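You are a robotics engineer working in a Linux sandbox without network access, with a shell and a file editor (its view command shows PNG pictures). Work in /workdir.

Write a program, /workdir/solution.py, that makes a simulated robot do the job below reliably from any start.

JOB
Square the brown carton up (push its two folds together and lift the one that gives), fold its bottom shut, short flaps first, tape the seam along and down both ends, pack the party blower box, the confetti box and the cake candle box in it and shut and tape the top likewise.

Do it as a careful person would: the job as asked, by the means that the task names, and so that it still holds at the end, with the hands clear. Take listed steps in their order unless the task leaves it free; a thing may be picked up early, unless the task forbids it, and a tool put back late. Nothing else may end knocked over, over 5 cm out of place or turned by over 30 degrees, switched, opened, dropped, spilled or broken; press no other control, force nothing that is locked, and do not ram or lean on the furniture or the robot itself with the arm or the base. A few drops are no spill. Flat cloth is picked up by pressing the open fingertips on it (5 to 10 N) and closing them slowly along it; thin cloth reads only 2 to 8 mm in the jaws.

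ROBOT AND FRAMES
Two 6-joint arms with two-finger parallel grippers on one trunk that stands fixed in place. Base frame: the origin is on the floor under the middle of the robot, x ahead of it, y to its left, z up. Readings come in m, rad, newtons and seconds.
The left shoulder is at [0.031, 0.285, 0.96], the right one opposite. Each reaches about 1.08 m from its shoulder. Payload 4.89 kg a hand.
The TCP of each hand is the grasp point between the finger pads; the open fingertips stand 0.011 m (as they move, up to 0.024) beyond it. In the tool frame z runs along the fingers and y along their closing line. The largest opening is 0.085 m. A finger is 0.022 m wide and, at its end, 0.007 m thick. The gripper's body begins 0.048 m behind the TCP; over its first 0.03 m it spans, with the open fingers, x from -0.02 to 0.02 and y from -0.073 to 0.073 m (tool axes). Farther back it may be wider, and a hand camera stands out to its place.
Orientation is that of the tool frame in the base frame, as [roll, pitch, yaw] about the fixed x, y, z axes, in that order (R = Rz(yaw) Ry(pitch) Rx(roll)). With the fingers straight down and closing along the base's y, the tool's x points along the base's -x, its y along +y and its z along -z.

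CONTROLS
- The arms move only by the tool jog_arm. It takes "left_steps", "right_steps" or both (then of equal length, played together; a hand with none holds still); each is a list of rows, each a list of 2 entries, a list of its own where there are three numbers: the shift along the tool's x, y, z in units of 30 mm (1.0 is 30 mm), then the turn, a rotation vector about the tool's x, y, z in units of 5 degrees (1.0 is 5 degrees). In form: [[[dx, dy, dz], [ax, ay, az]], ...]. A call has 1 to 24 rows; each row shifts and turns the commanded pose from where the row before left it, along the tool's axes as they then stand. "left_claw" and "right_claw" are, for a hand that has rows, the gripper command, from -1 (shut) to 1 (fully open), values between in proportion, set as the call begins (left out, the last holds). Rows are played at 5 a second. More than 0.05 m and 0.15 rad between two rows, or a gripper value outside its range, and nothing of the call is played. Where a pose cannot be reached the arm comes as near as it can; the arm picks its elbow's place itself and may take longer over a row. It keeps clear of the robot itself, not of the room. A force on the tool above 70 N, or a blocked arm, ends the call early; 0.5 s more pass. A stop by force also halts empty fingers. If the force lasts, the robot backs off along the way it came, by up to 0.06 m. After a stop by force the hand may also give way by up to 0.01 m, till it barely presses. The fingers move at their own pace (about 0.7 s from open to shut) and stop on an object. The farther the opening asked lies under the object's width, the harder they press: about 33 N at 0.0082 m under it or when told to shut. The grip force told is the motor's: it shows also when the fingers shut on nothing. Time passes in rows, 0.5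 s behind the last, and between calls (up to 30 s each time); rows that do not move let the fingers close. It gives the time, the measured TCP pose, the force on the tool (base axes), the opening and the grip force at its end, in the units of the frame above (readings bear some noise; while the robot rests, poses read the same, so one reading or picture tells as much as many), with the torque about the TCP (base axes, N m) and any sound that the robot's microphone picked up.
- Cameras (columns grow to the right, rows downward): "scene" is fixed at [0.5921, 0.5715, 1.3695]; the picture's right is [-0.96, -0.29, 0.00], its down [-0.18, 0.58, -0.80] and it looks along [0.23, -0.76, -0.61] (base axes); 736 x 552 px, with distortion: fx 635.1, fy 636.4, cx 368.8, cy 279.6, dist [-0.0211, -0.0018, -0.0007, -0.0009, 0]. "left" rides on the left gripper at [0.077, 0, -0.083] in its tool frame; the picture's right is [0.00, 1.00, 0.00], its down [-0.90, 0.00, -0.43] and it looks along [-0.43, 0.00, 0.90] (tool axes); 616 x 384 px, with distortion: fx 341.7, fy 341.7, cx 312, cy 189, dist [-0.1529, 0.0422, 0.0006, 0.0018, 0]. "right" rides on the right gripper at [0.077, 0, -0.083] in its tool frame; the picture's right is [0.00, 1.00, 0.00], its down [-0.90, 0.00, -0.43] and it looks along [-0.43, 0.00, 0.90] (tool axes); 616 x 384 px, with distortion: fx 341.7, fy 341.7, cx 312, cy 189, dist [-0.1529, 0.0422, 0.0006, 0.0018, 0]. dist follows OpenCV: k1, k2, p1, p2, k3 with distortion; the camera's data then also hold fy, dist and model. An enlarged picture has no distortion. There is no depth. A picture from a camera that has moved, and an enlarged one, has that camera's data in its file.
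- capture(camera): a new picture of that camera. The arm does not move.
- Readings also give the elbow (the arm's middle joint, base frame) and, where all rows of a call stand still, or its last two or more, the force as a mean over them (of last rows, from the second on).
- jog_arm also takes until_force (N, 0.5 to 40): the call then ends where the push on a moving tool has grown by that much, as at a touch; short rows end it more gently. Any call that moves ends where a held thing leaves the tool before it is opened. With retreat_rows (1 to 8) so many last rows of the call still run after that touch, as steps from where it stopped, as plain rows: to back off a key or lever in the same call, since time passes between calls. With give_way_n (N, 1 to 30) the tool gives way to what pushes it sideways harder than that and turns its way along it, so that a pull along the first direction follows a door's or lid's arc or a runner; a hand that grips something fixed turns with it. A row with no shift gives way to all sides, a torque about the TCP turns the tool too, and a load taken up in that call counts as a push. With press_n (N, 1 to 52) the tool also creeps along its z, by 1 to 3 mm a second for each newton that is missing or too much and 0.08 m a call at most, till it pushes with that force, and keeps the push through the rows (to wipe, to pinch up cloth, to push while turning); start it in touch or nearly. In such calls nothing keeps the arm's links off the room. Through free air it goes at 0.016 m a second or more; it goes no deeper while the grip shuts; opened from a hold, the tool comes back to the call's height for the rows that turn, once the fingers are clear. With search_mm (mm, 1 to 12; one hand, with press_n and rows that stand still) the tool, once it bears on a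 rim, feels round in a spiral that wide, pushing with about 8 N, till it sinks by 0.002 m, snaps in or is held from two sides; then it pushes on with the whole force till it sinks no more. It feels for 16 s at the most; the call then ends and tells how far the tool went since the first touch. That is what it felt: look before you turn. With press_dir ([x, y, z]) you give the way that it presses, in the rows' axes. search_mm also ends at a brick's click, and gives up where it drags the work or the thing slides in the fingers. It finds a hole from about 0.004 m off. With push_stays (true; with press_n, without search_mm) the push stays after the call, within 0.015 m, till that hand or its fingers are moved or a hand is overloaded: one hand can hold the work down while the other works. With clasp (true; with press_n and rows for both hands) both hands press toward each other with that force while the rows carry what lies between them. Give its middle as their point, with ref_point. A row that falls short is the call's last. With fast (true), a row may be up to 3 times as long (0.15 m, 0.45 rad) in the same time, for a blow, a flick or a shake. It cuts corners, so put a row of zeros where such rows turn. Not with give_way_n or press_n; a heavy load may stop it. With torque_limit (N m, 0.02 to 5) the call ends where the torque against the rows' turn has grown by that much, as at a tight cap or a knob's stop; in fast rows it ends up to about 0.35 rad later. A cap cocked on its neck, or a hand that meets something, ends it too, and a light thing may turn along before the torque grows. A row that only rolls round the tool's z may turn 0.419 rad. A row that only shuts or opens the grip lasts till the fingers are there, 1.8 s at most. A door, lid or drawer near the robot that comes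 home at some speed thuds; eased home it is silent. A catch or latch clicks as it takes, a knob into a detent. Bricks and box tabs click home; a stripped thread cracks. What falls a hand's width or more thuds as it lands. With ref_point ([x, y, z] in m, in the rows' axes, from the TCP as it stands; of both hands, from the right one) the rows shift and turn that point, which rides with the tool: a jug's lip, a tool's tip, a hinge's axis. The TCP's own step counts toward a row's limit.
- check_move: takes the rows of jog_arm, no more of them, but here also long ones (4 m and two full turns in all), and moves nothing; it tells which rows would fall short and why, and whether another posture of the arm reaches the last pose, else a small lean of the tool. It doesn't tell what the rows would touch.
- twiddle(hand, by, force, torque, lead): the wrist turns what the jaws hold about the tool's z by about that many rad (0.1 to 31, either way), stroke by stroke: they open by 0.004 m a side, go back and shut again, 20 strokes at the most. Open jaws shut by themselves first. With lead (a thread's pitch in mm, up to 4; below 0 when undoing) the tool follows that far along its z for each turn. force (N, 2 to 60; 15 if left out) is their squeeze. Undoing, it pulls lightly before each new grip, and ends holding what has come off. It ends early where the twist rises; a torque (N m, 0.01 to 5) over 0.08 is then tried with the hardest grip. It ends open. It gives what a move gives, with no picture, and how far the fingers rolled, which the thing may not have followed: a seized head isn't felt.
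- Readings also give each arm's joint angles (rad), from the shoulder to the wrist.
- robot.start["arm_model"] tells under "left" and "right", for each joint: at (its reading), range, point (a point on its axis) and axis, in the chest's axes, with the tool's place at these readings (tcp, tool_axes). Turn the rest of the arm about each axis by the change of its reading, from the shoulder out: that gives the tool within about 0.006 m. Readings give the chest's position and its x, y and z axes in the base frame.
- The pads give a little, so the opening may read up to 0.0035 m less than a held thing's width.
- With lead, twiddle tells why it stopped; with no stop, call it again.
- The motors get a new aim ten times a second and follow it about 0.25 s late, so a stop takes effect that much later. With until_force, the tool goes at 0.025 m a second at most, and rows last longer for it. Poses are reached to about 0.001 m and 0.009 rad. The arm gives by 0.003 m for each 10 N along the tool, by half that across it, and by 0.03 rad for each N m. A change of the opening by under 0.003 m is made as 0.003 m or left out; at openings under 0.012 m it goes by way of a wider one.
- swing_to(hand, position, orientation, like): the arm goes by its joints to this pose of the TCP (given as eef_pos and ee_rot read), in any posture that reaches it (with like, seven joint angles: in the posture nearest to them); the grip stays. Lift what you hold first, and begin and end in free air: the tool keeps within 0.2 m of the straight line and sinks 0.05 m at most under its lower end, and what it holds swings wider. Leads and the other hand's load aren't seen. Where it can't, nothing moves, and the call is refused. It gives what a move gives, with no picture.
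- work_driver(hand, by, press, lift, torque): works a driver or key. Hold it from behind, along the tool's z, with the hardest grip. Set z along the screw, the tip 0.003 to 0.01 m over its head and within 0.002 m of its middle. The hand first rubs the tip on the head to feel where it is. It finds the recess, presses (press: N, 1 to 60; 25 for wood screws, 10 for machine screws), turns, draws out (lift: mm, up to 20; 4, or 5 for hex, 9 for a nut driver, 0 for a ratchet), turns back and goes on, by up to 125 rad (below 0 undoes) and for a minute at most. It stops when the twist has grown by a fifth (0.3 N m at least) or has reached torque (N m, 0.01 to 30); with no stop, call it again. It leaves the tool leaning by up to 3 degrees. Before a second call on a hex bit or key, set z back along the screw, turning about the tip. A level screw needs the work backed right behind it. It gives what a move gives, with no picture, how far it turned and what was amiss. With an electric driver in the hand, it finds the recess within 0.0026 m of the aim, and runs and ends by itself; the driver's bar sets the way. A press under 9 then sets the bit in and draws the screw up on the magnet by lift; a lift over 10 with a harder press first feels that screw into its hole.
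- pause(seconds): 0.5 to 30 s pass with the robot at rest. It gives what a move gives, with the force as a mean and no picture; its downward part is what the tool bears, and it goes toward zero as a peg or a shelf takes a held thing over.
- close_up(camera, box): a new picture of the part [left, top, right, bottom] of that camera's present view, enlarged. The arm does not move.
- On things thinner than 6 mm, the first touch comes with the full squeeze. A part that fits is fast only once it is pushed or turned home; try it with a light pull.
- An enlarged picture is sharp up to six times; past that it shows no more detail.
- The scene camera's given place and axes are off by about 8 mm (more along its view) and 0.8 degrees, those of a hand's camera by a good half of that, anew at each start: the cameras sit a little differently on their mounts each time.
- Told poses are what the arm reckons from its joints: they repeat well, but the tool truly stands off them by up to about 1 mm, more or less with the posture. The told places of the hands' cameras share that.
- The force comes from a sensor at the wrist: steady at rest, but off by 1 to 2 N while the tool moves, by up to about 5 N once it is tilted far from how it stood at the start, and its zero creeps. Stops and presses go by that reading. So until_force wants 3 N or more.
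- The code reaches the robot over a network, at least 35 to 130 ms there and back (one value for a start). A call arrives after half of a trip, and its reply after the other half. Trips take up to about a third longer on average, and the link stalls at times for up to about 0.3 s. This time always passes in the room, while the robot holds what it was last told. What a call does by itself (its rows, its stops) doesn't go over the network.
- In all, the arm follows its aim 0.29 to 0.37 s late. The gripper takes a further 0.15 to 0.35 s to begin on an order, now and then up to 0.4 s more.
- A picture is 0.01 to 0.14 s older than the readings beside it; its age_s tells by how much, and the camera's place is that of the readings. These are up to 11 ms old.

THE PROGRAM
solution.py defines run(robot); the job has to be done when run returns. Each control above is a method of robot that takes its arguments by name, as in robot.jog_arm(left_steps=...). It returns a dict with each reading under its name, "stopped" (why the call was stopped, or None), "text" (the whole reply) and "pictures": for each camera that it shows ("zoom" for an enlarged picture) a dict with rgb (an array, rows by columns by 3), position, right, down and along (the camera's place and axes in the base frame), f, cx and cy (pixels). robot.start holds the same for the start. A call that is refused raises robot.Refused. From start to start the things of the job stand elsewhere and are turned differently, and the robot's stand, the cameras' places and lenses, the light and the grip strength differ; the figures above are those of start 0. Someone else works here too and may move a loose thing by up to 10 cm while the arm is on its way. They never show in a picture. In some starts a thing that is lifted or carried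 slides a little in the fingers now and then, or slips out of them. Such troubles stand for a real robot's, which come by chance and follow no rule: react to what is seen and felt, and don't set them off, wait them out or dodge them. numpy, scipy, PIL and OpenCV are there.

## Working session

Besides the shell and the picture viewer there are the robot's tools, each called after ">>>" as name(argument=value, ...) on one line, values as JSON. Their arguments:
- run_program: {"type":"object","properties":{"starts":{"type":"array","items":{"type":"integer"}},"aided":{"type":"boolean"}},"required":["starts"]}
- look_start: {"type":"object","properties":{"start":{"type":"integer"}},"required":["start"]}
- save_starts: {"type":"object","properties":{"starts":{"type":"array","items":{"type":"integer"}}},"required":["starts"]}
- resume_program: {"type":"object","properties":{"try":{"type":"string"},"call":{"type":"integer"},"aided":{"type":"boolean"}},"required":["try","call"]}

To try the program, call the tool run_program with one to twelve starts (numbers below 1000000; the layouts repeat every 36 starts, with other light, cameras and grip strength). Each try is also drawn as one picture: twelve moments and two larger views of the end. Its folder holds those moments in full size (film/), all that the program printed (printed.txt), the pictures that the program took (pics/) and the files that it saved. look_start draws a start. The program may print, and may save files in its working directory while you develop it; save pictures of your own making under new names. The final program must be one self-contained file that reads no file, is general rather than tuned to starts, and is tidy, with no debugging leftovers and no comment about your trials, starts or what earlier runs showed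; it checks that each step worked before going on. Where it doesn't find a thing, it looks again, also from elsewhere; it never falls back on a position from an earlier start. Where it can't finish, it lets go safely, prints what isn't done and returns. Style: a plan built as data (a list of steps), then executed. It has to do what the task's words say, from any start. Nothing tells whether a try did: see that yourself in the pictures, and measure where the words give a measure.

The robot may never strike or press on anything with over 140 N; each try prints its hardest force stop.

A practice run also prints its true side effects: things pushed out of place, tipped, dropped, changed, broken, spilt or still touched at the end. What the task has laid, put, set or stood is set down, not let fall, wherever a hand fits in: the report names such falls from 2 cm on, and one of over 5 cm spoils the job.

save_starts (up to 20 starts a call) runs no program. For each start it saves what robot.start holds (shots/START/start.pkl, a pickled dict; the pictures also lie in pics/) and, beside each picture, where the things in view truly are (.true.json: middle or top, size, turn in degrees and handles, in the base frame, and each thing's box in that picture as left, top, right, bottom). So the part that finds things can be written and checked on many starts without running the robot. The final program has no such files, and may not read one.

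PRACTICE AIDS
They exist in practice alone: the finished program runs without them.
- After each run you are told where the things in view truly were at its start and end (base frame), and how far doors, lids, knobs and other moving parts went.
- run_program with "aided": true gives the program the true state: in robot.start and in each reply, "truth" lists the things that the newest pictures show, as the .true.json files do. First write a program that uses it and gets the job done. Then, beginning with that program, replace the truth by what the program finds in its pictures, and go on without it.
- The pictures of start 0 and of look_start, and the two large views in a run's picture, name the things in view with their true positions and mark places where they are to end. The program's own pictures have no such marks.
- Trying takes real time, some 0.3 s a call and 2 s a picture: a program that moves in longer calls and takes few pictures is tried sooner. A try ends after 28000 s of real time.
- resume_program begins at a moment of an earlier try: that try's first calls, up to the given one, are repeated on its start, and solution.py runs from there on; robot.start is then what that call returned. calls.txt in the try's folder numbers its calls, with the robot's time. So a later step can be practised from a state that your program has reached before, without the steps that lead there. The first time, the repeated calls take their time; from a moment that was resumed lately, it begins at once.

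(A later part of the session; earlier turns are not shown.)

```bash
cd /workdir; cat src/e_job.py src/g_main.py; sed -n 1,250p src/f_steps.py
```

```text
# ---------------------------------------------------------------- looking

CAMERA = pose_of((0.077, 0, -0.083), np.column_stack([(0, 1, 0), unit((-0.903, 0, -0.43)), unit((-0.43, 0, 0.903))]))
# Two rounds of views over the table: hand, target, and azimuth and elevation of the camera from there.
SURVEYS = ([("left", (0.80, 0.17), 180, 72), ("left", (0.80, 0.05), 115, 58), ("left", (0.80, 0.10), -125, 62),
            ("right", (0.78, -0.48), 180, 72), ("right", (0.80, -0.10), -150, 66), ("right", (0.78, -0.28), -105, 56),
            ("right", (0.78, -0.33), 125, 62)],
           [("left", (0.70, 0.20), 140, 78), ("left", (0.74, -0.05), 75, 66), ("left", (0.72, -0.20), 150, 84),
            ("right", (0.72, -0.22), -130, 84), ("right", (0.72, -0.58), -140, 70), ("right", (0.86, -0.52), 150, 60)])
FLAT_CARTON = Carton(0.8, -0.2, 0.0)
LEAST_SHARE, LEAST_MATCH = 0.56, 0.2


def view_pose(target, azimuth, elevation, distance):
    """The tool pose whose camera sees the target from there, clear of the fingers."""
    out = np.array([cos(azimuth), sin(azimuth), 0])
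    along = -out * cos(elevation - 5) - UP * sin(elevation - 5)
    right = np.cross(out, UP)
    eye = np.asarray(target) + distance * (out * cos(elevation) + UP * sin(elevation))
    return pose_of(eye, np.column_stack([right, np.cross(along, right), along])) @ inverse(CAMERA)


class Job:
    """What the steps share: the arms, the cameras and what is known of the things."""

    def __init__(self, robot):
        self.robot, self.world = robot, World()
        self.arms = Arms(robot, self.world.obstacles)
        self.mounts = dict.fromkeys(HANDS, TOLD_MOUNT)
        self.put_down = self.gauge = None

    def view(self, hand):
        return View(self.robot.capture(camera=hand)["pictures"][hand]).remounted(self.mounts[hand].error)

    def look(self, hand, target, azimuth, elevation, distance):
        """The view of the target from there, or from as near there as the arm gets."""
        offsets = sorted(product((0, 15, -15, 30, -30, 50, -50), (0, 10, -10, 20), (0, 0.06)), key=lambda o: abs(o[0]) + 1.5 * abs(o[1]) + 300 * o[2])
        for round_, up, away in offsets:
            pose = view_pose(target, azimuth + round_, min(88, elevation + up), distance + away)
            if self.arms.fits(hand, pose, 0.03):
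                self.arms.travel(hand, pose, grip=0.085)
                return self.view(hand)
        raise Trouble("there is no place to look from")

    def survey(self):
        """Finds all the things of the job, from a second round of views if one is missing."""
        views = {hand: [] for hand in HANDS}
        for places in SURVEYS:
            for hand, (x, y), azimuth, elevation in places:
                self.arms.retire(other_than(hand))
                views[hand].append(self.look(hand, (x, y, TABLE), azimuth, elevation, 0.48))
            missing = self.find_things(views["left"], views["right"])
            if missing is None:
                return
        raise Trouble(f"the {missing} is not to be seen")

    def find_things(self, left, right):
        """Notes where these views show the things. Returns the name of the first that they do not show."""
        world = self.world
        states = [world.carton or FLAT_CARTON] + world.other_states
        starts = [(x, y, states[0].heading + turned) for x, y in blobs(right, "carton", TABLE + states[0].middle) for turned in (-30, 0, 30)]
        if not self.note_carton(right, states, starts):
            return "carton"
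        right = [view.remounted(self.mounts["right"].error) for view in right]
        views = left + right
        world.edge = world.edge or find_edge(views)
        gun = find_resting(right, "gun", GUN_RESTS, all_ways(blobs(right, "gun", TABLE + GUN_HEIGHT), 360))
        boxes = {name: find_resting(views, name, box_rests(name, BOARD[2])[:1], all_ways(blobs(views, name, TABLE + 0.03)))
                 for name in BOXES if name not in world.packed}
        for name, fit in {"gun": gun, **boxes}.items():
            if fit.match < LEAST_MATCH:
                return name
        middle = np.mean([fit.thing for fit in boxes.values()], axis=0) if world.board is None else world.board
        board = find_resting(views, "board", [shift(z=BOARD[2] / 2)], all_ways([middle[:2, 3]]))
        if board.match < LEAST_MATCH:
            return "board"
        world.gun, world.board = gun.thing, board.thing
        for name, fit in boxes.items():
            world.boxes[name] = find_resting(views, name, box_rests(name, world.floor_under(fit.thing))[:1], [place_of(fit.thing)]).thing
        return None

    def note_carton(self, views, states, starts=()):
        """Takes the carton to be in the state that these views of the right hand bear out best, if they bear out any."""
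        carton, mount, share = max((find_carton(views, state, self.mounts["right"], starts) for state in states), key=lambda found: found[2])
        if share > LEAST_SHARE:
            self.world.carton, self.world.other_states, self.mounts["right"] = carton, [], mount
        return share > LEAST_SHARE

    def see_carton(self, guess, *other_states, keep_left=False):
        """Finds the carton, which should be as guessed but may be in one of the other states. Returns the views."""
        self.world.carton, self.world.other_states = guess, list(other_states)
        if not keep_left:
            self.arms.retire("left")
        sides = ((-175, 60), (-110, 55)) if guess.lying else ((guess.heading - 125, 52), (guess.heading + 170, 62))
        for round_, up, away in ((0, 0, 0), (-20, 8, 0.07)):
            views = [self.look("right", guess.block.pose[:3, 3], azimuth + round_, elevation + up, (0.48 if guess.lying else 0.44) + away)
                     for azimuth, elevation in sides]
            if self.note_carton(views, [guess, *other_states]):
                return views
        raise Trouble("the carton is not as it should be")

    def see_gun(self):
        """Takes a closer look at the tape gun on the table."""
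        last = self.world.gun @ shift(*GUN_MIDDLE)
        view = self.look("right", apply(self.world.gun, (-0.185, 0.04, 0)), 180, 76, 0.38)
        fit = find_resting([view], "gun", GUN_RESTS, [place_of(last)])
        if fit.match < LEAST_MATCH or apart(last, fit.thing @ shift(*GUN_MIDDLE))[0] > 0.04:
            raise Trouble("the tape gun is not where it should be")
        self.world.gun = fit.thing

    def see_box(self, hand, name):
        """Takes a closer look at a box from where the hand hovers over it."""
        last = self.world.boxes[name]
        fit = find_resting([self.view(hand)], name, box_rests(name, self.world.floor_under(last)), [place_of(last)])
        if fit.match < LEAST_MATCH or apart(last, fit.thing)[0] > 0.022:
            raise Trouble(f"the {name} is not where it should be")
        self.world.boxes[name] = fit.thing

    def gauge_gun(self):
        """Notes how the gun that has just been gripped shows in the hand."""
        view, gun = self.view("right"), self.arms.pose("right") @ inverse(GUN_GRIP)
        self.gauge = gun_gauge(view, gun, gun_marks(view, gun))
        if abs(self.gauge[-1] - HANDLE_FRONT) > 0.009:
            raise Trouble("the tape gun's handle is not gripped at the right place")

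    def gun_in_hand(self):
        """The held gun's pose in the tool frame, with any slide since it was gripped, or None where that cannot be told."""
        gripped = inverse(GUN_GRIP)
        in_hand, miss = slid_gun(self.view("right"), self.arms.pose("right"), gripped, self.gauge)
        if miss > 0.0015:
            return None
        return in_hand if apart(gripped, in_hand)[0] > 0.005 else gripped


# ---------------------------------------------------------------- the plan

# After a setback the robot lets go, looks at everything afresh and goes on from so many steps back.
Step = namedtuple("Step", "name act back", defaults=[0])
MOST_SETBACKS = 5


def shutting(end):
    return [Step(f"fold the {end}'s short flaps", fold_short_flaps),
            Step(f"fold the {end}'s long flaps", fold_long_flaps),
            Step(f"tape the {end}", tape_seam),
            Step(f"put the tape gun back after the {end}", put_gun_back),
            Step(f"check the {end}'s tape", check_tape, back=2)]


PLAN = [
    Step("lay the flat carton ready", lay_ready),
    Step("square the carton up", square_up, back=1),
    Step("stand it up, bottom on top", stand_up),
    Step("make it stay square", true_up, back=1),
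    *shutting("bottom"),
    Step("tip the carton on its side", tip_over),
    Step("stand it on its bottom", stand_up),
    Step("spread the long flaps", spread_long_flaps),
    *(Step("pack the " + name, partial(pack, name=name)) for name in BOXES),
    *shutting("top"),
    Step("take the hands away", lambda job: job.arms.retire(*HANDS)),
]


def make_safe(job):
    """Returns whether the hands could be emptied and taken away."""
    for _ in range(3):
        try:
            let_go(job)
            return True
        except Trouble as trouble:
            print(f"While letting go: {trouble}.")
    return False


def run(robot):
    job, number, setbacks, unsure = Job(robot), 0, Counter(), True
    while number < len(PLAN):
        step = PLAN[number]
        try:
            if unsure:
                job.survey()
            job.note(step.name)
            step.act(job)
            number, unsure = number + 1, False
        except Trouble as trouble:
            print(f"Setback while trying to {step.name}: {trouble}.")
            setbacks[step.name] += 1
            if not make_safe(job) or setbacks[step.name] > MOST_SETBACKS:
                print("Not done: " + "; ".join(rest.name for rest in PLAN[number:]) + ".")
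                return
            number, unsure = number - step.back, True
    print("The carton is packed and taped.")


# ---------------------------------------------------------------- opening the carton

WORK_HEADING = 50.0
OPENED = 25.0
PINCH_DEPTH = 0.012
TIP_HEADING, TIP_LEAN, TIP_PITCH = 30.0, 30.0, 50.0


def sides(poses):
    """Turns a list of {hand: pose} into {hand: list of poses}."""
    return {hand: [pair[hand] for pair in poses] for hand in poses[0]}


def best_place(job, carton, places, room):
    """Of (x, y, heading, cost), the cheapest place that leaves this room beside the other things."""
    def cost(place):
        block = carton.at(flat_pose(*place[:3])).block
        gaps = [min(gap_between(block, thing) for thing in things) for things in (job.world.left_things(), job.world.right_things())]
        return place[3] + sum(200 * max(0.0, want - gap) ** 2 / want for want, gap in zip(room, gaps))
    return flat_pose(*min(places, key=cost)[:3])


def fold_pose(frame, way, y, z=0.0, lean=0.0):
    """The open fingers against the lying carton's left (way 1) or right (way -1) fold."""
    return frame @ aim((0, y, z + 0.003 + 0.011 * sin(lean)), (0, -way * sin(lean), -cos(lean)), (0, way, 0), fingertip(0.05))


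def flat_place(job):
    """Where the flat carton leaves room for a hand at each fold, in reach of both."""
    world, fold, places = job.world, (LONG + SHORT) / 2 + 0.023, []
    for x, y, heading in product(np.arange(0.755, 0.84, 0.025), np.arange(-0.38, -0.09, 0.01), (0, -10, 10)):
        frame = flat_pose(x, y, heading)
        left = [joints_for("left", fold_pose(frame, 1, fold - advance, 0, lean)) for advance, lean in ((0.055, 0), (0.11, 20))]
        if x > world.edge + 0.1 and all(angles is not None and angles[2] > 0.4 for angles in left):
            room = min(room_for_hand(fold_pose(frame, way, way * fold), world.left_things() + world.right_things()) for way in (1, -1))
            places.append((x, y, heading, abs(y + 0.25) + 2 * abs(x - 0.78) + 0.005 * abs(heading) + 20 * max(0.0, 0.02 - room)))
    return best_place(job, world.carton, places, (0.03, 0.03))


def lay_ready(job):
    """Slides the flat carton to where both hands can get at its folds."""
    arms, world = job.arms, job.world
    for _ in range(5):
        carton, goal = world.carton, flat_place(job)
        far, angle = apart(carton.frame, goal)
        if carton.corner > OPENED or (far < 0.015 and angle < 4):
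            return

        def tips(frame, height):
            return {"left": aim(apply(frame, (-0.07, 0.14, height)), (0.3, -0.3, -1), (-1, 0, 0), fingertip(0) + 0.004),
                    "right": aim(apply(frame, (-0.02, -0.14, height)), (0, 0, -1), (-1, 0, 0), fingertip(0))}
        for hand, pose in tips(carton.frame, 0.07).items():
            arms.travel(hand, pose, grip=0)
        arms.follow(**tips(carton.frame, 0.02))
        arms.push(11, 0.03, left=-UP, right=-UP)
        sunk = {hand: arms.aimed[hand][2, 3] - pose[2, 3] for hand, pose in tips(carton.frame, 0).items()}
        way = [tips(blend(carton.frame, goal, share), 0) for share in np.linspace(0, 1, 7)[1:]]
        arms.follow(step=0.012, rest=1, **{hand: [shift(z=sunk[hand]) @ pose for pose in poses] for hand, poses in sides(way).items()})
        arms.nudge(left=0.07 * UP, right=0.07 * UP)
        job.see_carton(carton.at(goal))
    raise Trouble("the flat carton does not come to lie ready")


def square_up(job):
    """Pushes the two folds together and lifts the one that gives till the walls stand square."""
    arms, carton = job.arms, job.world.carton
    if carton.corner > OPENED:
        return
    frame, across = carton.frame, carton.frame[:3, 1]
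    fold = LONG / 2 + carton.skew + 0.011
    for hand, way in zip(HANDS, (1, -1)):
        arms.travel(hand, fold_pose(frame, way, way * (fold + 0.012), 0.1), grip=0.05)
    arms.approach(left=fold_pose(frame, 1, fold + 0.012), right=fold_pose(frame, -1, -fold - 0.012))
    arms.push(7, 0.03, left=-across, right=across)
    left, right = (apply(inverse(frame), arms.pose(hand)[:3, 3])[1] for hand in HANDS)

    def folds(corner, squeeze):
        closed = SHORT * (1 - cos(corner))
        advance = min(closed, 0.08)
        return {"left": fold_pose(frame, 1, left - advance - squeeze, 0, np.clip((corner - 35) / 2, 0, 20)),
                "right": fold_pose(frame, -1, right + closed - advance + squeeze, SHORT * (sin(corner) - sin(carton.corner)))}
    arms.follow(step=0.008, **folds(carton.corner, 0.0145))
    rise = [(4, 0.0145), (7, 0.01), (11, 0.0065), (18, 0.0035), (30, 0.001)] + [(corner, 0) for corner in range(40, 91, 10)]
    arms.follow(step=0.008, swing=3.5, **sides([folds(*stage) for stage in rise if stage[0] > carton.corner]))
    back = [folds(corner, 0)["right"] for corner in range(80, 39, -10)]
    arms.follow(step=0.015, right=back + [shift(*-0.025 * across) @ back[-1], shift(*-0.035 * across + 0.08 * UP) @ back[-1]])
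    arms.nudge(left=0.02 * across + 0.01 * UP)
    arms.nudge(left=0.05 * across + 0.16 * UP)
    floor = left - 0.011 - 0.08 - LONG / 2
    job.see_carton(carton.at(frame @ shift(y=floor - SHORT / 2 * cos(42)), corner=42.0))
    if job.world.carton.corner <= OPENED:
        raise Trouble("the carton has not opened")


def pinch_pose(carton, lean=0.0, back=0.0):
    """The hand on the middle of the back wall's flap, leaning outward."""
    point = (carton.half_depth, -carton.skew, WALL / 2 + FLAP - PINCH_DEPTH + back)
    return carton.body @ aim(point, (-sin(lean), 0, -cos(lean)), (0, -1, 0))


def pinch(job, pose, free):
    """Takes the flap with the right hand, coming from a free pose."""
    arms = job.arms
    arms.travel("right", free, grip=0.055)
    arms.approach(right=pose)
    arms.take("right", 0, 0.0015, 0.014, "the flap")
    job.world.held.add("carton")


def let_go_of_flap(job):
    job.arms.release("right", 0.05)
    job.arms.nudge(right=0.07 * UP)
    job.world.held.discard("carton")


def work_place(job):
    """Where the standing carton is in reach of both hands, clear of the other things and of a hand that takes a box."""
    world = job.world
    standing = replace(world.carton, corner=90.0, lying=False, flaps=(0.0,) * 4)
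    x, places = max(0.7, world.edge + 0.1), []
    for y in np.arange(-0.32, -0.17, 0.01):
        spread = standing.at(flat_pose(x, y, WORK_HEADING), flaps=(-36.0, 0.0, -36.0, 0.0)).plates()
        rooms = [max(room_for_hand(grip, spread) for grip in box_grips(name, box)[:2]) for name, box in world.boxes.items()]
        places.append((x, y, WORK_HEADING, abs(y + 0.2) + 5 * standing.sealed * max(0.0, 0.025 - min(rooms))))
    return best_place(job, standing, places, (0.035, 0.03))


def stand_up(job):
    """Takes the carton by its back wall's flap, the roof's as it lies, and stands it at the work place with that flap on top."""
    arms, world, carton = job.arms, job.world, job.world.carton
    goal = carton.at(work_place(job), lying=False)

    def stands_there():
        far, angle = apart(world.carton.frame, goal.frame)
        return not world.carton.lying and far < 0.035 and angle < 12
    if stands_there():
        return
    lean = (16 if carton.sealed else 22) * carton.lying
    start = shift(z=0.004 * carton.lying) @ pinch_pose(carton, lean)
    pinch(job, start, shift(*0.06 * carton.body[:3, 2]) @ start)
    world.other_states = [goal]
    hand, half = inverse(carton.block.pose) @ pinch_pose(carton), carton.block.half

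    def hanging(frame, pitch):
        """The hand's pose where the carton, tipped up by that much, hangs just clear of the things on the table."""
        return frame @ shift(z=half[0] * cos(pitch) + half[2] * sin(pitch) + 0.03) @ turn(y=pitch - 90) @ hand
    midway, first = blend(carton.frame, replace(goal, heading=carton.heading).frame, 0.7), lean if carton.lying else 90
    way = [hanging(blend(carton.frame, midway, share), first + (90 - first) * share) for share in np.linspace(0, 1, 9)]
    arms.follow(step=0.02, swing=4.5, right=way + [hanging(goal.frame, 90)], rest=2)
    arms.follow(step=0.003, until=4, right=shift(z=-0.003) @ pinch_pose(goal))
    let_go_of_flap(job)
    job.see_carton(goal, carton)
    if not stands_there():
        raise Trouble("the carton does not stand at the work place")


def fork_pose(carton, back=0.0):
    """The left hand's open fingers astride the corner between the front wall and the left wall."""
    half = carton.corner / 2
    inward = np.array([sin(half), -cos(half), 0])
    depth = (0.015 * cos(half) - CARD / 2) / sin(half) - back
    point = np.array([-carton.half_depth, LONG / 2 + carton.skew, 0.02]) + depth * inward
    return carton.body @ aim(point, inward * sin(58) - UP * cos(58), -inward, fingertip(0.03) - 0.007)


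def true_up(job):
    """Shears the standing carton past square so that it springs back to square."""
    arms, farthest = job.arms, 130.0
    for _ in range(4):
        carton = job.world.carton
        if carton.corner > 85:
            return
        pinch(job, pinch_pose(carton), pinch_pose(carton, back=0.07))
        arms.travel("left", fork_pose(carton, 0.07), grip=0.03)
        arms.approach(left=fork_pose(carton))

        def stages(start, end):
            return sides([{"left": fork_pose(replace(carton, corner=corner)), "right": pinch_pose(replace(carton, corner=corner), back=0.002)}
                          for corner in np.linspace(start, end, 12)])
        arms.follow(step=0.012, rest=2, **stages(carton.corner, farthest))
        arms.follow(step=0.015, **stages(farthest, 90))
        arms.follow(left=fork_pose(replace(carton, corner=90.0), 0.08))
        let_go_of_flap(job)
        job.see_carton(replace(carton, corner=90.0))
        farthest = min(150.0, farthest + 1.3 * (90 - job.world.carton.corner))
    raise Trouble("the carton does not stay square")


# ---------------------------------------------------------------- folding the flaps

def flap_pose(carton, wall, fold, radius, lean, sway=0.0, face=1):
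    """The shut fingertips on the outer (face 1) or inner (face -1) side of a flap that is folded so far."""
    out = np.array([(-1, 0, 0), (0, 1, 0), (1, 0, 0), (0, -1, 0)][wall], float)
    hinge = out * SHORT / 2 + UP * carton.rim if wall in (FRONT, BACK) else out * LONG / 2 + UP * (carton.rim - 0.004)
    normal = face * (out * cos(fold) + UP * sin(fold))
    along = -UP - out * sin(lean) / cos(lean) - np.cross(UP, out) * sin(sway) / cos(sway)
    bulk = 0.002 + np.abs(normal @ aim((0, 0, 0), along, out)[:3, :2]) @ (0.01, 0.006)
    return carton.frame @ aim(hinge + radius * (UP * cos(fold) - out * sin(fold)) + bulk * normal, along, out, fingertip(0))


def sweep_flaps(job, pair, folds):
    """Brings both hands down to the first fold, takes them through the others and lifts them off."""
    arms = job.arms
    for hand, pose in pair(folds[0]).items():
        arms.travel(hand, pose @ shift(z=-0.045), grip=0)
    arms.approach(**pair(folds[0]))
    for start, end in zip(folds, folds[1:]):
        arms.follow(step=0.015, rest=1, **sides([pair(fold) for fold in np.linspace(start, end, 2 + int(abs(end - start) / 7))]))
    arms.follow(**{hand: arms.aimed[hand] @ shift(z=-0.05) for hand in HANDS})


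def long_flap_poses(carton, radius, face):
    return lambda fold: {"left": flap_pose(carton, BACK, fold, radius, 25, 30, face), "right": flap_pose(carton, FRONT, fold, radius, 25, 0, face)}


def spread_long_flaps(job):
    """Bends both long flaps outward, so that the hand and its camera fit in between."""
    for farthest in (-65, -80):
        carton = job.world.carton
        sweep_flaps(job, long_flap_poses(carton, 0.056, -1), (max(carton.flaps[FRONT], carton.flaps[BACK]) + 22, farthest, -10))
        job.see_carton(replace(carton, flaps=(-33.0, carton.flaps[LEFT], -33.0, carton.flaps[RIGHT])))
        if max(job.world.carton.flaps[FRONT], job.world.carton.flaps[BACK]) < -22:
            return
    raise Trouble("the long flaps do not stay spread")


def fold_short_flaps(job):
    """Folds both short flaps well into the carton, so that they spring back to level."""
    for deepest in (165, 172, 172):
        carton = job.world.carton

        def pair(fold):
            return {"left": flap_pose(carton, LEFT, fold, 0.058, np.clip(165 - fold, 5, 25)),
                    "right": flap_pose(carton, RIGHT, fold, 0.058, np.interp(fold, (20, 80, 130, 160), (3, 14, 14, 5)))}
        sweep_flaps(job, pair, (min(carton.flaps[LEFT], carton.flaps[RIGHT], 60) - 22, deepest, 70))
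        job.see_carton(replace(carton, flaps=(carton.flaps[FRONT], 92.0, carton.flaps[BACK], 92.0)))
        if min(job.world.carton.flaps[LEFT], job.world.carton.flaps[RIGHT]) > 83:
            return
    raise Trouble("the short flaps do not stay down")


def fold_long_flaps(job):
    """Folds both long flaps down on the short ones; they spring half way back."""
    carton = job.world.carton
    sweep_flaps(job, long_flap_poses(carton, 0.05, 1), (min(carton.flaps[FRONT], carton.flaps[BACK]) - 24, 95, 30))
    job.see_carton(replace(carton, flaps=(45.0, carton.flaps[LEFT], 45.0, carton.flaps[RIGHT])))
    if min(job.world.carton.flaps[FRONT], job.world.carton.flaps[BACK]) < 28:
        raise Trouble("the long flaps are not folded")
```

```bash
cd /workdir; sed -n 250,620p src/f_steps.py
```

```text
        raise Trouble("the long flaps are not folded")


# ---------------------------------------------------------------- taping

TAPE_DOWN = 0.058


def set_down(job, hand, name, grip, opening, height):
    """Lowers the held thing till it touches, with the hand at about that pose, lets go and lifts the hand by that height."""
    arms = job.arms
    arms.follow(**{hand: shift(z=height) @ grip})
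    arms.approach(8, **{hand: shift(z=0.02) @ grip})
    arms.follow(step=0.003, until=4, **{hand: shift(z=-0.005) @ grip})
    arms.release(hand, opening)
    job.world.held.discard(name)
    arms.follow(step=0.02, **{hand: shift(z=height) @ grip})


def resting_at(frame, points):
    """That frame, raised or lowered till the lowest of these points of it touches the table."""
    return shift(z=TABLE - apply(frame, points)[:, 2].min()) @ frame


def grip_gun(job, in_gun, width):
    """Grips the gun's handle, with the hand at that pose in the gun's frame or twisted a little for its reach, and lifts it."""
    arms, world = job.arms, job.world
    nominal = world.gun @ in_gun

    def way(twist):
        grip = shift(*nominal[:3, 3]) @ turn(z=twist) @ pose_of(axes=nominal[:3, :3])
        return [shift(z=height) @ grip for height in (0.14, 0.07, 0.0)]
    poses = next((way(twist) for twist in sorted(range(-14, 15), key=abs) if reaches("right", way(twist))), None)
    if poses is None:
        raise Trouble("the tape gun is out of reach")
    arms.travel("right", poses[0], grip=width + 0.038)
    arms.follow(right=poses[1])
    arms.approach(right=poses[2])
    arms.take("right", 0, width - 0.003, width + 0.006, "the tape gun's handle")
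    world.held.add("gun")
    arms.load["right"] = np.column_stack([apply(inverse(in_gun), GUN_BALLS[:, :3]), GUN_BALLS[:, 3]])
    if world.gun_home is None:
        world.gun_home = poses[2] @ inverse(in_gun)
    return poses[0]


def turn_gun_flat(job):
    """Takes the gun that stands on its edge to its place and leans it over there till it settles on its side."""
    arms, world = job.arms, job.world
    if world.gun[2, 2] < -0.7:
        raise Trouble("the tape gun lies upside down")
    way = np.sign(world.gun[2, 1])
    in_gun = GUN_HOLD @ turn(x=-90 * way) @ turn(y=-30) @ turn(x=180)
    lifted = grip_gun(job, in_gun, 0.036)
    leaning = resting_at(world.gun_home @ shift(*GUN_MIDDLE) @ turn(x=48 * way) @ shift(*-GUN_MIDDLE), np.vstack(SOLIDS["gun"]))

    def put_down():
        arms.travel("right", shift(z=0.1) @ leaning @ in_gun)
        set_down(job, "right", "gun", leaning @ in_gun, 0.08, 0.1)
    job.put_down = put_down
    arms.follow(step=0.02, right=lifted)
    put_down()
    job.survey()


def take_gun(job):
    arms, world = job.arms, job.world
    job.see_gun()
    if world.gun[2, 2] < 0.7:
        raise Trouble("the tape gun does not lie flat")
    lifted = grip_gun(job, GUN_GRIP, 0.022)

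    def put_down():
        arms.travel("right", shift(z=0.14) @ world.gun_home @ GUN_GRIP)
        in_hand = job.gun_in_hand()
        set_down(job, "right", "gun", world.gun_home @ (GUN_GRIP if in_hand is None else inverse(in_hand)), 0.06, 0.12)
        world.gun = world.gun_home
    job.put_down = put_down
    job.gauge_gun()
    arms.follow(step=0.02, right=lifted)


def right_the_gun(job):
    if "gun" not in job.world.held and job.world.gun[2, 2] < 0.7:
        turn_gun_flat(job)
        if job.world.gun[2, 2] < 0.7:
            raise Trouble("the tape gun has not settled on its side")


def put_gun_back(job):
    world = job.world

    def is_back():
        far, angle = apart(world.gun @ shift(*GUN_MIDDLE), world.gun_home @ shift(*GUN_MIDDLE))
        return "gun" not in world.held and far < 0.02 and angle < 10
    right_the_gun(job)
    if not is_back():
        if "gun" not in world.held:
            take_gun(job)
        job.put_down()
        job.see_gun()
    if not is_back():
        raise Trouble("the tape gun is not back in its place")
    world.gun_home = None


def tape_seam(job):
    """Holds the long flaps shut with the left hand and tapes up one end, along the seam and down the other end."""
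    right_the_gun(job)
    arms, carton = job.arms, job.world.carton
    frame, top, end = carton.frame, carton.rim + CARD / 2, LONG / 2 + CARD / 2
    along, grip = frame[:3, 1], GUN_GRIP

    def astride(height, opening):
        return frame @ aim((0, 0.07, top + 0.007 + height), (0, -sin(40), -cos(40)), (0, 1, 0), fingertip(opening))

    def beside(height):
        return frame @ aim((0.06, -0.03, top + 0.006 + height), (-0.55, -0.7, -1), (1, 0, 0), fingertip(0))

    def gun(y, z, lean):
        axes = np.column_stack([(0, 0, -1), (0, -1, 0), (-1, 0, 0)])
        return frame @ pose_of((0, y, top + z), axes) @ turn(z=lean) @ grip

    def roller():
        """Where the roller is aimed, along the seam and over the top."""
        return apply(inverse(frame), (arms.aimed["right"] @ inverse(grip))[:3, 3])[1:] - (0, top)

    arms.travel("left", astride(0.11, 0.075), grip=0.075)
    free = {"left": arms.force("left")}
    arms.follow(step=0.012, left=astride(0.03, 0.075))
    arms.follow(step=0.005, grips={"left": 0.05}, left=astride(0.002, 0.05))
    arms.push(22, 0.03, zero=free, left=-UP)
    job.see_carton(replace(carton, flaps=(90.0,) * 4), keep_left=True)
    if apart(frame, job.world.carton.frame)[0] > 0.015:
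        raise Trouble("the carton has moved from under the hand")
    frame = job.world.carton.frame
    job.world.other_states = [replace(job.world.carton, flaps=carton.flaps)]
    take_gun(job)

    arms.travel("right", gun(-end - 0.07, 0.07, 0))
    in_hand = job.gun_in_hand()
    if in_hand is None or apart(grip, inverse(in_hand))[1] > 7:
        raise Trouble("the tape gun has swivelled in the fingers")
    grip = inverse(in_hand)
    arms.follow(step=0.02, right=[gun(-end - 0.045, -0.02, 0), gun(-end - ROLLER - 0.012, -TAPE_DOWN + 0.006, 0)], rest=1)
    arms.push(8, 0.045, give=0.002, right=along)
    arms.follow(step=0.006, right=gun(roller()[0], -0.009, 0))
    arms.follow(step=0.008, right=[gun(-end - ROLLER - 0.004, -0.009, 0), gun(-end - ROLLER, 0.018, 0), gun(-end + 0.007, 0.018, 0)], rest=1)
    arms.push(12, 0.03, right=-UP)
    pressed = roller()[1]
    arms.follow(step=0.008, right=gun(0.02, pressed, 0))

    arms.follow(left=[shift(*0.03 * along + 0.04 * UP) @ arms.aimed["left"], shift(*0.05 * frame[:3, 0]) @ beside(0.06)], grips={"left": 0})
    arms.follow(step=0.015, left=beside(0.006), rest=1)
    arms.push(22, 0.03, left=-UP)

    arms.follow(step=0.008, right=gun(end - 0.007, pressed, 0))
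    arms.follow(step=0.008, right=[gun(end - 0.007, 0.018, 0), gun(end + ROLLER + 0.006, 0.018, 65), gun(end + ROLLER + 0.008, -0.011, 65)], rest=1)
    arms.push(8, 0.04, give=0.0007, right=-along)
    wall = roller()[0]
    arms.follow(step=0.006, right=gun(wall, -TAPE_DOWN, 65))
    arms.follow(swing=4, right=gun(wall, -TAPE_DOWN, 30), rest=1)
    arms.follow(step=0.015, right=[gun(end + 0.035, -TAPE_DOWN, 55), gun(end + 0.06, 0.06, 45)])
    arms.nudge(left=0.08 * UP + 0.04 * frame[:3, 0])
    arms.retire("left")


def check_tape(job):
    """Looks that the flaps stay shut and that the tape runs along the seam and down both ends."""
    views = job.see_carton(job.world.carton, *job.world.other_states)
    carton = job.world.carton
    if min(carton.flaps) < 80:
        raise Trouble("the flaps do not stay shut")
    for ends in ((("right", -125, 35), ("left", 90, 35)), (("left", 120, 45), ("right", -100, 45))):
        for hand, azimuth, elevation in ends:
            job.arms.retire(other_than(hand))
            end = apply(carton.frame, (0, np.sign(azimuth) * LONG / 2, carton.rim - 0.03))
            views.append(job.look(hand, end, carton.heading + azimuth, elevation, 0.29))
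        gaps = tape_gaps(views, carton)
        if not gaps:
            return
    raise Trouble("no tape shows on " + ", ".join(gaps))


# ---------------------------------------------------------------- turning over and packing

def tip_over(job):
    """Clasps the carton by its short walls and lays it down with the open end toward the robot."""
    arms, carton = job.arms, job.world.carton
    if carton.lying:
        return
    opening, along = 0.05, carton.frame[:3, 1]
    lying = carton.at(flat_pose(max(carton.x, 0.74), carton.y, TIP_HEADING), corner=180 - carton.corner, flaps=(0.0,) * 4, lying=True, sealed=True)

    def fingers(way, lean, pitch, back, tip):
        point = (0, way * (LONG / 2 + CARD / 2 + 0.011 * cos(lean) + back), 0)
        return aim(point, (cos(lean) * sin(pitch), -way * sin(lean), -cos(lean) * cos(pitch)), (0, way, 0), tip)

    def clasp(share, back=0.0, height=0.0):
        """The left hand's two fingertips turn the carton; the right hand's shut ones are its pivot."""
        level = blend(carton.frame, lying.frame, share) @ shift(z=carton.middle + (lying.middle - carton.middle) * share + height)
        return {"left": level @ fingers(1, TIP_LEAN, TIP_PITCH - 90 * share, back, fingertip(opening) - 0.004),
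                "right": level @ fingers(-1, 22, 30 - 30 * share, back, fingertip(0) - 0.004)}
    for hand, width in zip(HANDS, (opening, 0)):
        arms.travel(hand, clasp(0, 0.03, 0.07)[hand], grip=width)
    arms.approach(**sides([clasp(0, 0.03), clasp(0, 0.008)]))
    arms.push(9, 0.03, left=-along, right=along)
    squeeze = np.mean([(arms.aimed[hand] - clasp(0)[hand])[:3, 3] @ along * way for hand, way in zip(HANDS, (1, -1))])
    job.world.held.add("carton")
    job.world.other_states = [lying]
    way = [clasp(share, squeeze, 0.025 + 0.04 * sin(180 * share)) for share in np.linspace(0, 1, 13)]
    arms.follow(step=0.012, swing=4, **sides(way))
    arms.follow(step=0.006, rest=1, **clasp(1, squeeze))
    arms.follow(step=0.01, **clasp(1, 0.02))
    arms.follow(**clasp(1, 0.035, 0.09))
    job.world.held.discard("carton")
    job.see_carton(lying, carton)
    if not job.world.carton.lying:
        raise Trouble("the carton has not tipped over")


def box_grips(name, pose):
    """The ways to take a box across its width that leave the hand and its camera centred over it."""
    box, _, width, height = as_it_lies(name, pose)
    return [box @ aim((end * ahead, 0, height / 2 - 0.016), (end * sin(lean), 0, -cos(lean)), (end, 0, 0), fingertip(width))
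            for (lean, ahead), end in product(((0, -0.02), (11, 0.0), (21, 0.014)), (1, -1))]


def room_for_hand(grip, blocks):
    """The least gap between these blocks and an open hand that comes down to this grip."""
    hand = gripper_balls(0.08)
    points = np.vstack([apply(shift(z=height) @ grip, hand[:, :3]) for height in (0, 0.05, 0.1)])
    return min((distance_to(block, points) - np.tile(hand[:, 3], 3)).min() for block in blocks)


def best_grip(job, hand, name, box):
    """The grip on a box lying there with the most room and reach to spare, and that margin."""
    around = job.world.carton.plates() + [box_block(other, pose) for other, pose in job.world.boxes.items() if other != name]
    best = (None, 0.0)
    for rank, grip in enumerate(box_grips(name, box)):
        way = [shift(z=0.1) @ grip, grip]
        if reaches(hand, way):
            bend = min(joints_for(hand, pose)[2] for pose in way)
            margin = min(room_for_hand(grip, around) - 0.003, 0.1 * (bend - 0.3), 0.012 - 0.0003 * rank)
            if margin > best[1]:
                best = (grip, margin)
    return best


def pick_box(job, hand, name, grip):
    """Takes the box with about that grip and lifts it. Returns its pose in the tool frame."""
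    arms, world = job.arms, job.world
    height = 0.1 + 0.12 * world.in_carton(world.boxes[name])
    arms.travel(hand, shift(z=height) @ grip, grip=0.08)
    job.see_box(hand, name)
    box = world.boxes[name]
    grip = min(box_grips(name, box), key=lambda other: apart(grip, other)[1])
    _, length, width, _ = as_it_lies(name, box)
    arms.follow(step=0.02, **{hand: shift(z=height - 0.05) @ grip})
    arms.approach(6, **{hand: grip})
    arms.take(hand, width - 0.004, width - 0.0033, width + 0.004, "the " + name)
    world.held.add(name)
    in_hand = inverse(grip) @ box
    arms.load[hand] = balls(apply(in_hand, (0.025 - length / 2, 0, 0.005)), apply(in_hand, (length / 2 - 0.025, 0, 0.005)), 0.027, 3)
    job.put_down = lambda: set_box_down(job, hand, name, in_hand, box, height)
    arms.follow(step=0.02, **{hand: shift(z=height) @ grip})
    return in_hand


def set_box_down(job, hand, name, in_hand, place, height, most_slide=np.inf):
    arms = job.arms
    arms.travel(hand, shift(z=height) @ place @ inverse(in_hand))
    slide = box_slide(job.view(hand), name, arms.pose(hand), in_hand)
    if abs(slide) > most_slide:
        raise Trouble(f"the {name} sits askew in the fingers")
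    grip = place @ shift(-slide * (abs(slide) > 0.004)) @ inverse(in_hand)
    job.world.boxes[name] = place
    set_down(job, hand, name, grip, arms.opening(hand) + 0.017, height)


def relay_place(job, hand, name, in_hand, roll):
    """A free place on the table or the board where this hand can set the box, rolled by that much, and the right hand can take it."""
    world, half = job.world, np.array(BOXES[name]) / 2
    board = Block(world.board, np.array(BOARD) / 2)
    others = [box_block(other, pose) for other, pose in world.boxes.items() if other != name]
    around = others + world.carton.plates()
    rolled = shift(z=half[1] * sin(roll) + half[2] * (cos(roll) - 1)) @ turn(x=roll)
    best = (0.0, None)
    for x, y, heading in product(world.edge + np.arange(0.05, 0.3, 0.025), np.arange(-0.125, 0.2, 0.025), range(-180, 180, 30)):
        on_table = Block(flat_pose(x, y, heading, TABLE + half[2]), half)
        outline = footprint(on_table)
        on_board = np.all(np.abs(apply(inverse(world.board), outline))[:, :2] < board.half[:2])
        place = shift(z=BOARD[2] * on_board) @ on_table.pose
        grip = place @ rolled @ inverse(in_hand)
        margin = 0.3 * (outline[:, 0].min() - world.edge - 0.015)
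        if margin <= best[0] or not reaches(hand, [shift(z=0.1) @ grip, grip]):
            continue
        gaps = [gap_between(on_table, other) - 0.015 for other in others + [board] * (not on_board)]
        margin = min(gaps + [margin, 0.1 * (joints_for(hand, shift(z=0.1) @ grip)[2] - 0.3)])
        if margin > best[0] and room_for_hand(grip, around) - 0.003 > best[0]:
            margin = min(margin, room_for_hand(grip, around) - 0.003, best_grip(job, "right", name, place)[1])
            if margin > best[0]:
                best = (margin, place @ rolled)
    if best[1] is None:
        raise Trouble(f"there is no place to set the {name} down")
    return best[1]


def rake_nearer(job, name):
    """Draws a box toward the left shoulder with a fingertip on its top."""
    arms, box = job.arms, job.world.boxes[name]
    away = unit((box[:3, 3] - apply(MIRROR["left"], SHOULDER)) * (1, 1, 0))
    over = aim(box[:3, 3] + (BOXES[name][2] / 2 + 0.015) * UP, away * sin(40) - UP * cos(40), -away, fingertip(0) + 0.004)
    arms.travel("left", over @ shift(z=-0.09), grip=0)
    arms.follow(step=0.02, rest=1, left=over)
    arms.push(4, 0.03, left=-UP)
    pull = -away * min(0.09, np.linalg.norm((box[:3, 3] - apply(MIRROR["left"], SHOULDER))[:2]) - 0.885)
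    arms.nudge(step=0.008, left=pull)
    arms.nudge(left=0.08 * UP)
    job.survey()


def lies_packed(world, name):
    """Whether the box lies flat on the stack in the middle of the carton, where the short flaps swing clear of it."""
    box = inverse(world.carton.frame) @ world.boxes[name]
    return box[2, 2] > 0.7 and abs(box[0, 3]) < 0.022 and abs(box[1, 3]) + abs(box[1, 0]) * BOXES[name][0] / 2 < 0.012


def pack(job, name):
    """Sets a box on the stack in the carton. The left hand passes it on where the right one cannot get at it."""
    arms, world = job.arms, job.world
    for _ in range(7):
        if lies_packed(world, name):
            world.packed.append(name)
            del world.boxes[name]
            job.see_carton(world.carton)
            return
        grips = [(hand, best_grip(job, hand, name, world.boxes[name])[0]) for hand in ("right", "left")]
        hand, grip = next((pair for pair in grips if pair[1] is not None), grips[1])
        arms.retire(other_than(hand))
        if grip is None:
            rake_nearer(job, name)
            continue
        in_hand = pick_box(job, hand, name, grip)
        if world.boxes[name][2, 2] < 0.7:
            set_box_down(job, hand, name, in_hand, relay_place(job, hand, name, in_hand, 45), 0.1)
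            job.survey()
        elif hand == "left":
            set_box_down(job, hand, name, in_hand, relay_place(job, hand, name, in_hand, 0), 0.1)
        else:
            place = world.carton.frame @ shift(z=world.stack + BOXES[name][2] / 2) @ turn(z=180 * (in_hand[0, 0] > 0))
            set_box_down(job, hand, name, in_hand, place, 0.205 - world.stack, most_slide=0.012)
            job.see_box(hand, name)
    raise Trouble(f"the {name} does not come to lie in the carton")


def let_go(job):
    """Sets down what the hands still hold and takes them away."""
    arms, world = job.arms, job.world
    arms.forget_aims()
    if "carton" in world.held and arms.holding:
        arms.follow(step=0.003, until=4, right=shift(z=-0.04) @ arms.aimed["right"])
        arms.release("right", 0.05)
    if not arms.holding:
        world.held.clear()
    for hand in HANDS:
        arms.back_off(hand)
    for hand in list(arms.holding):
        arms.retire(other_than(hand))
        job.put_down()
    arms.retire(*HANDS)
```

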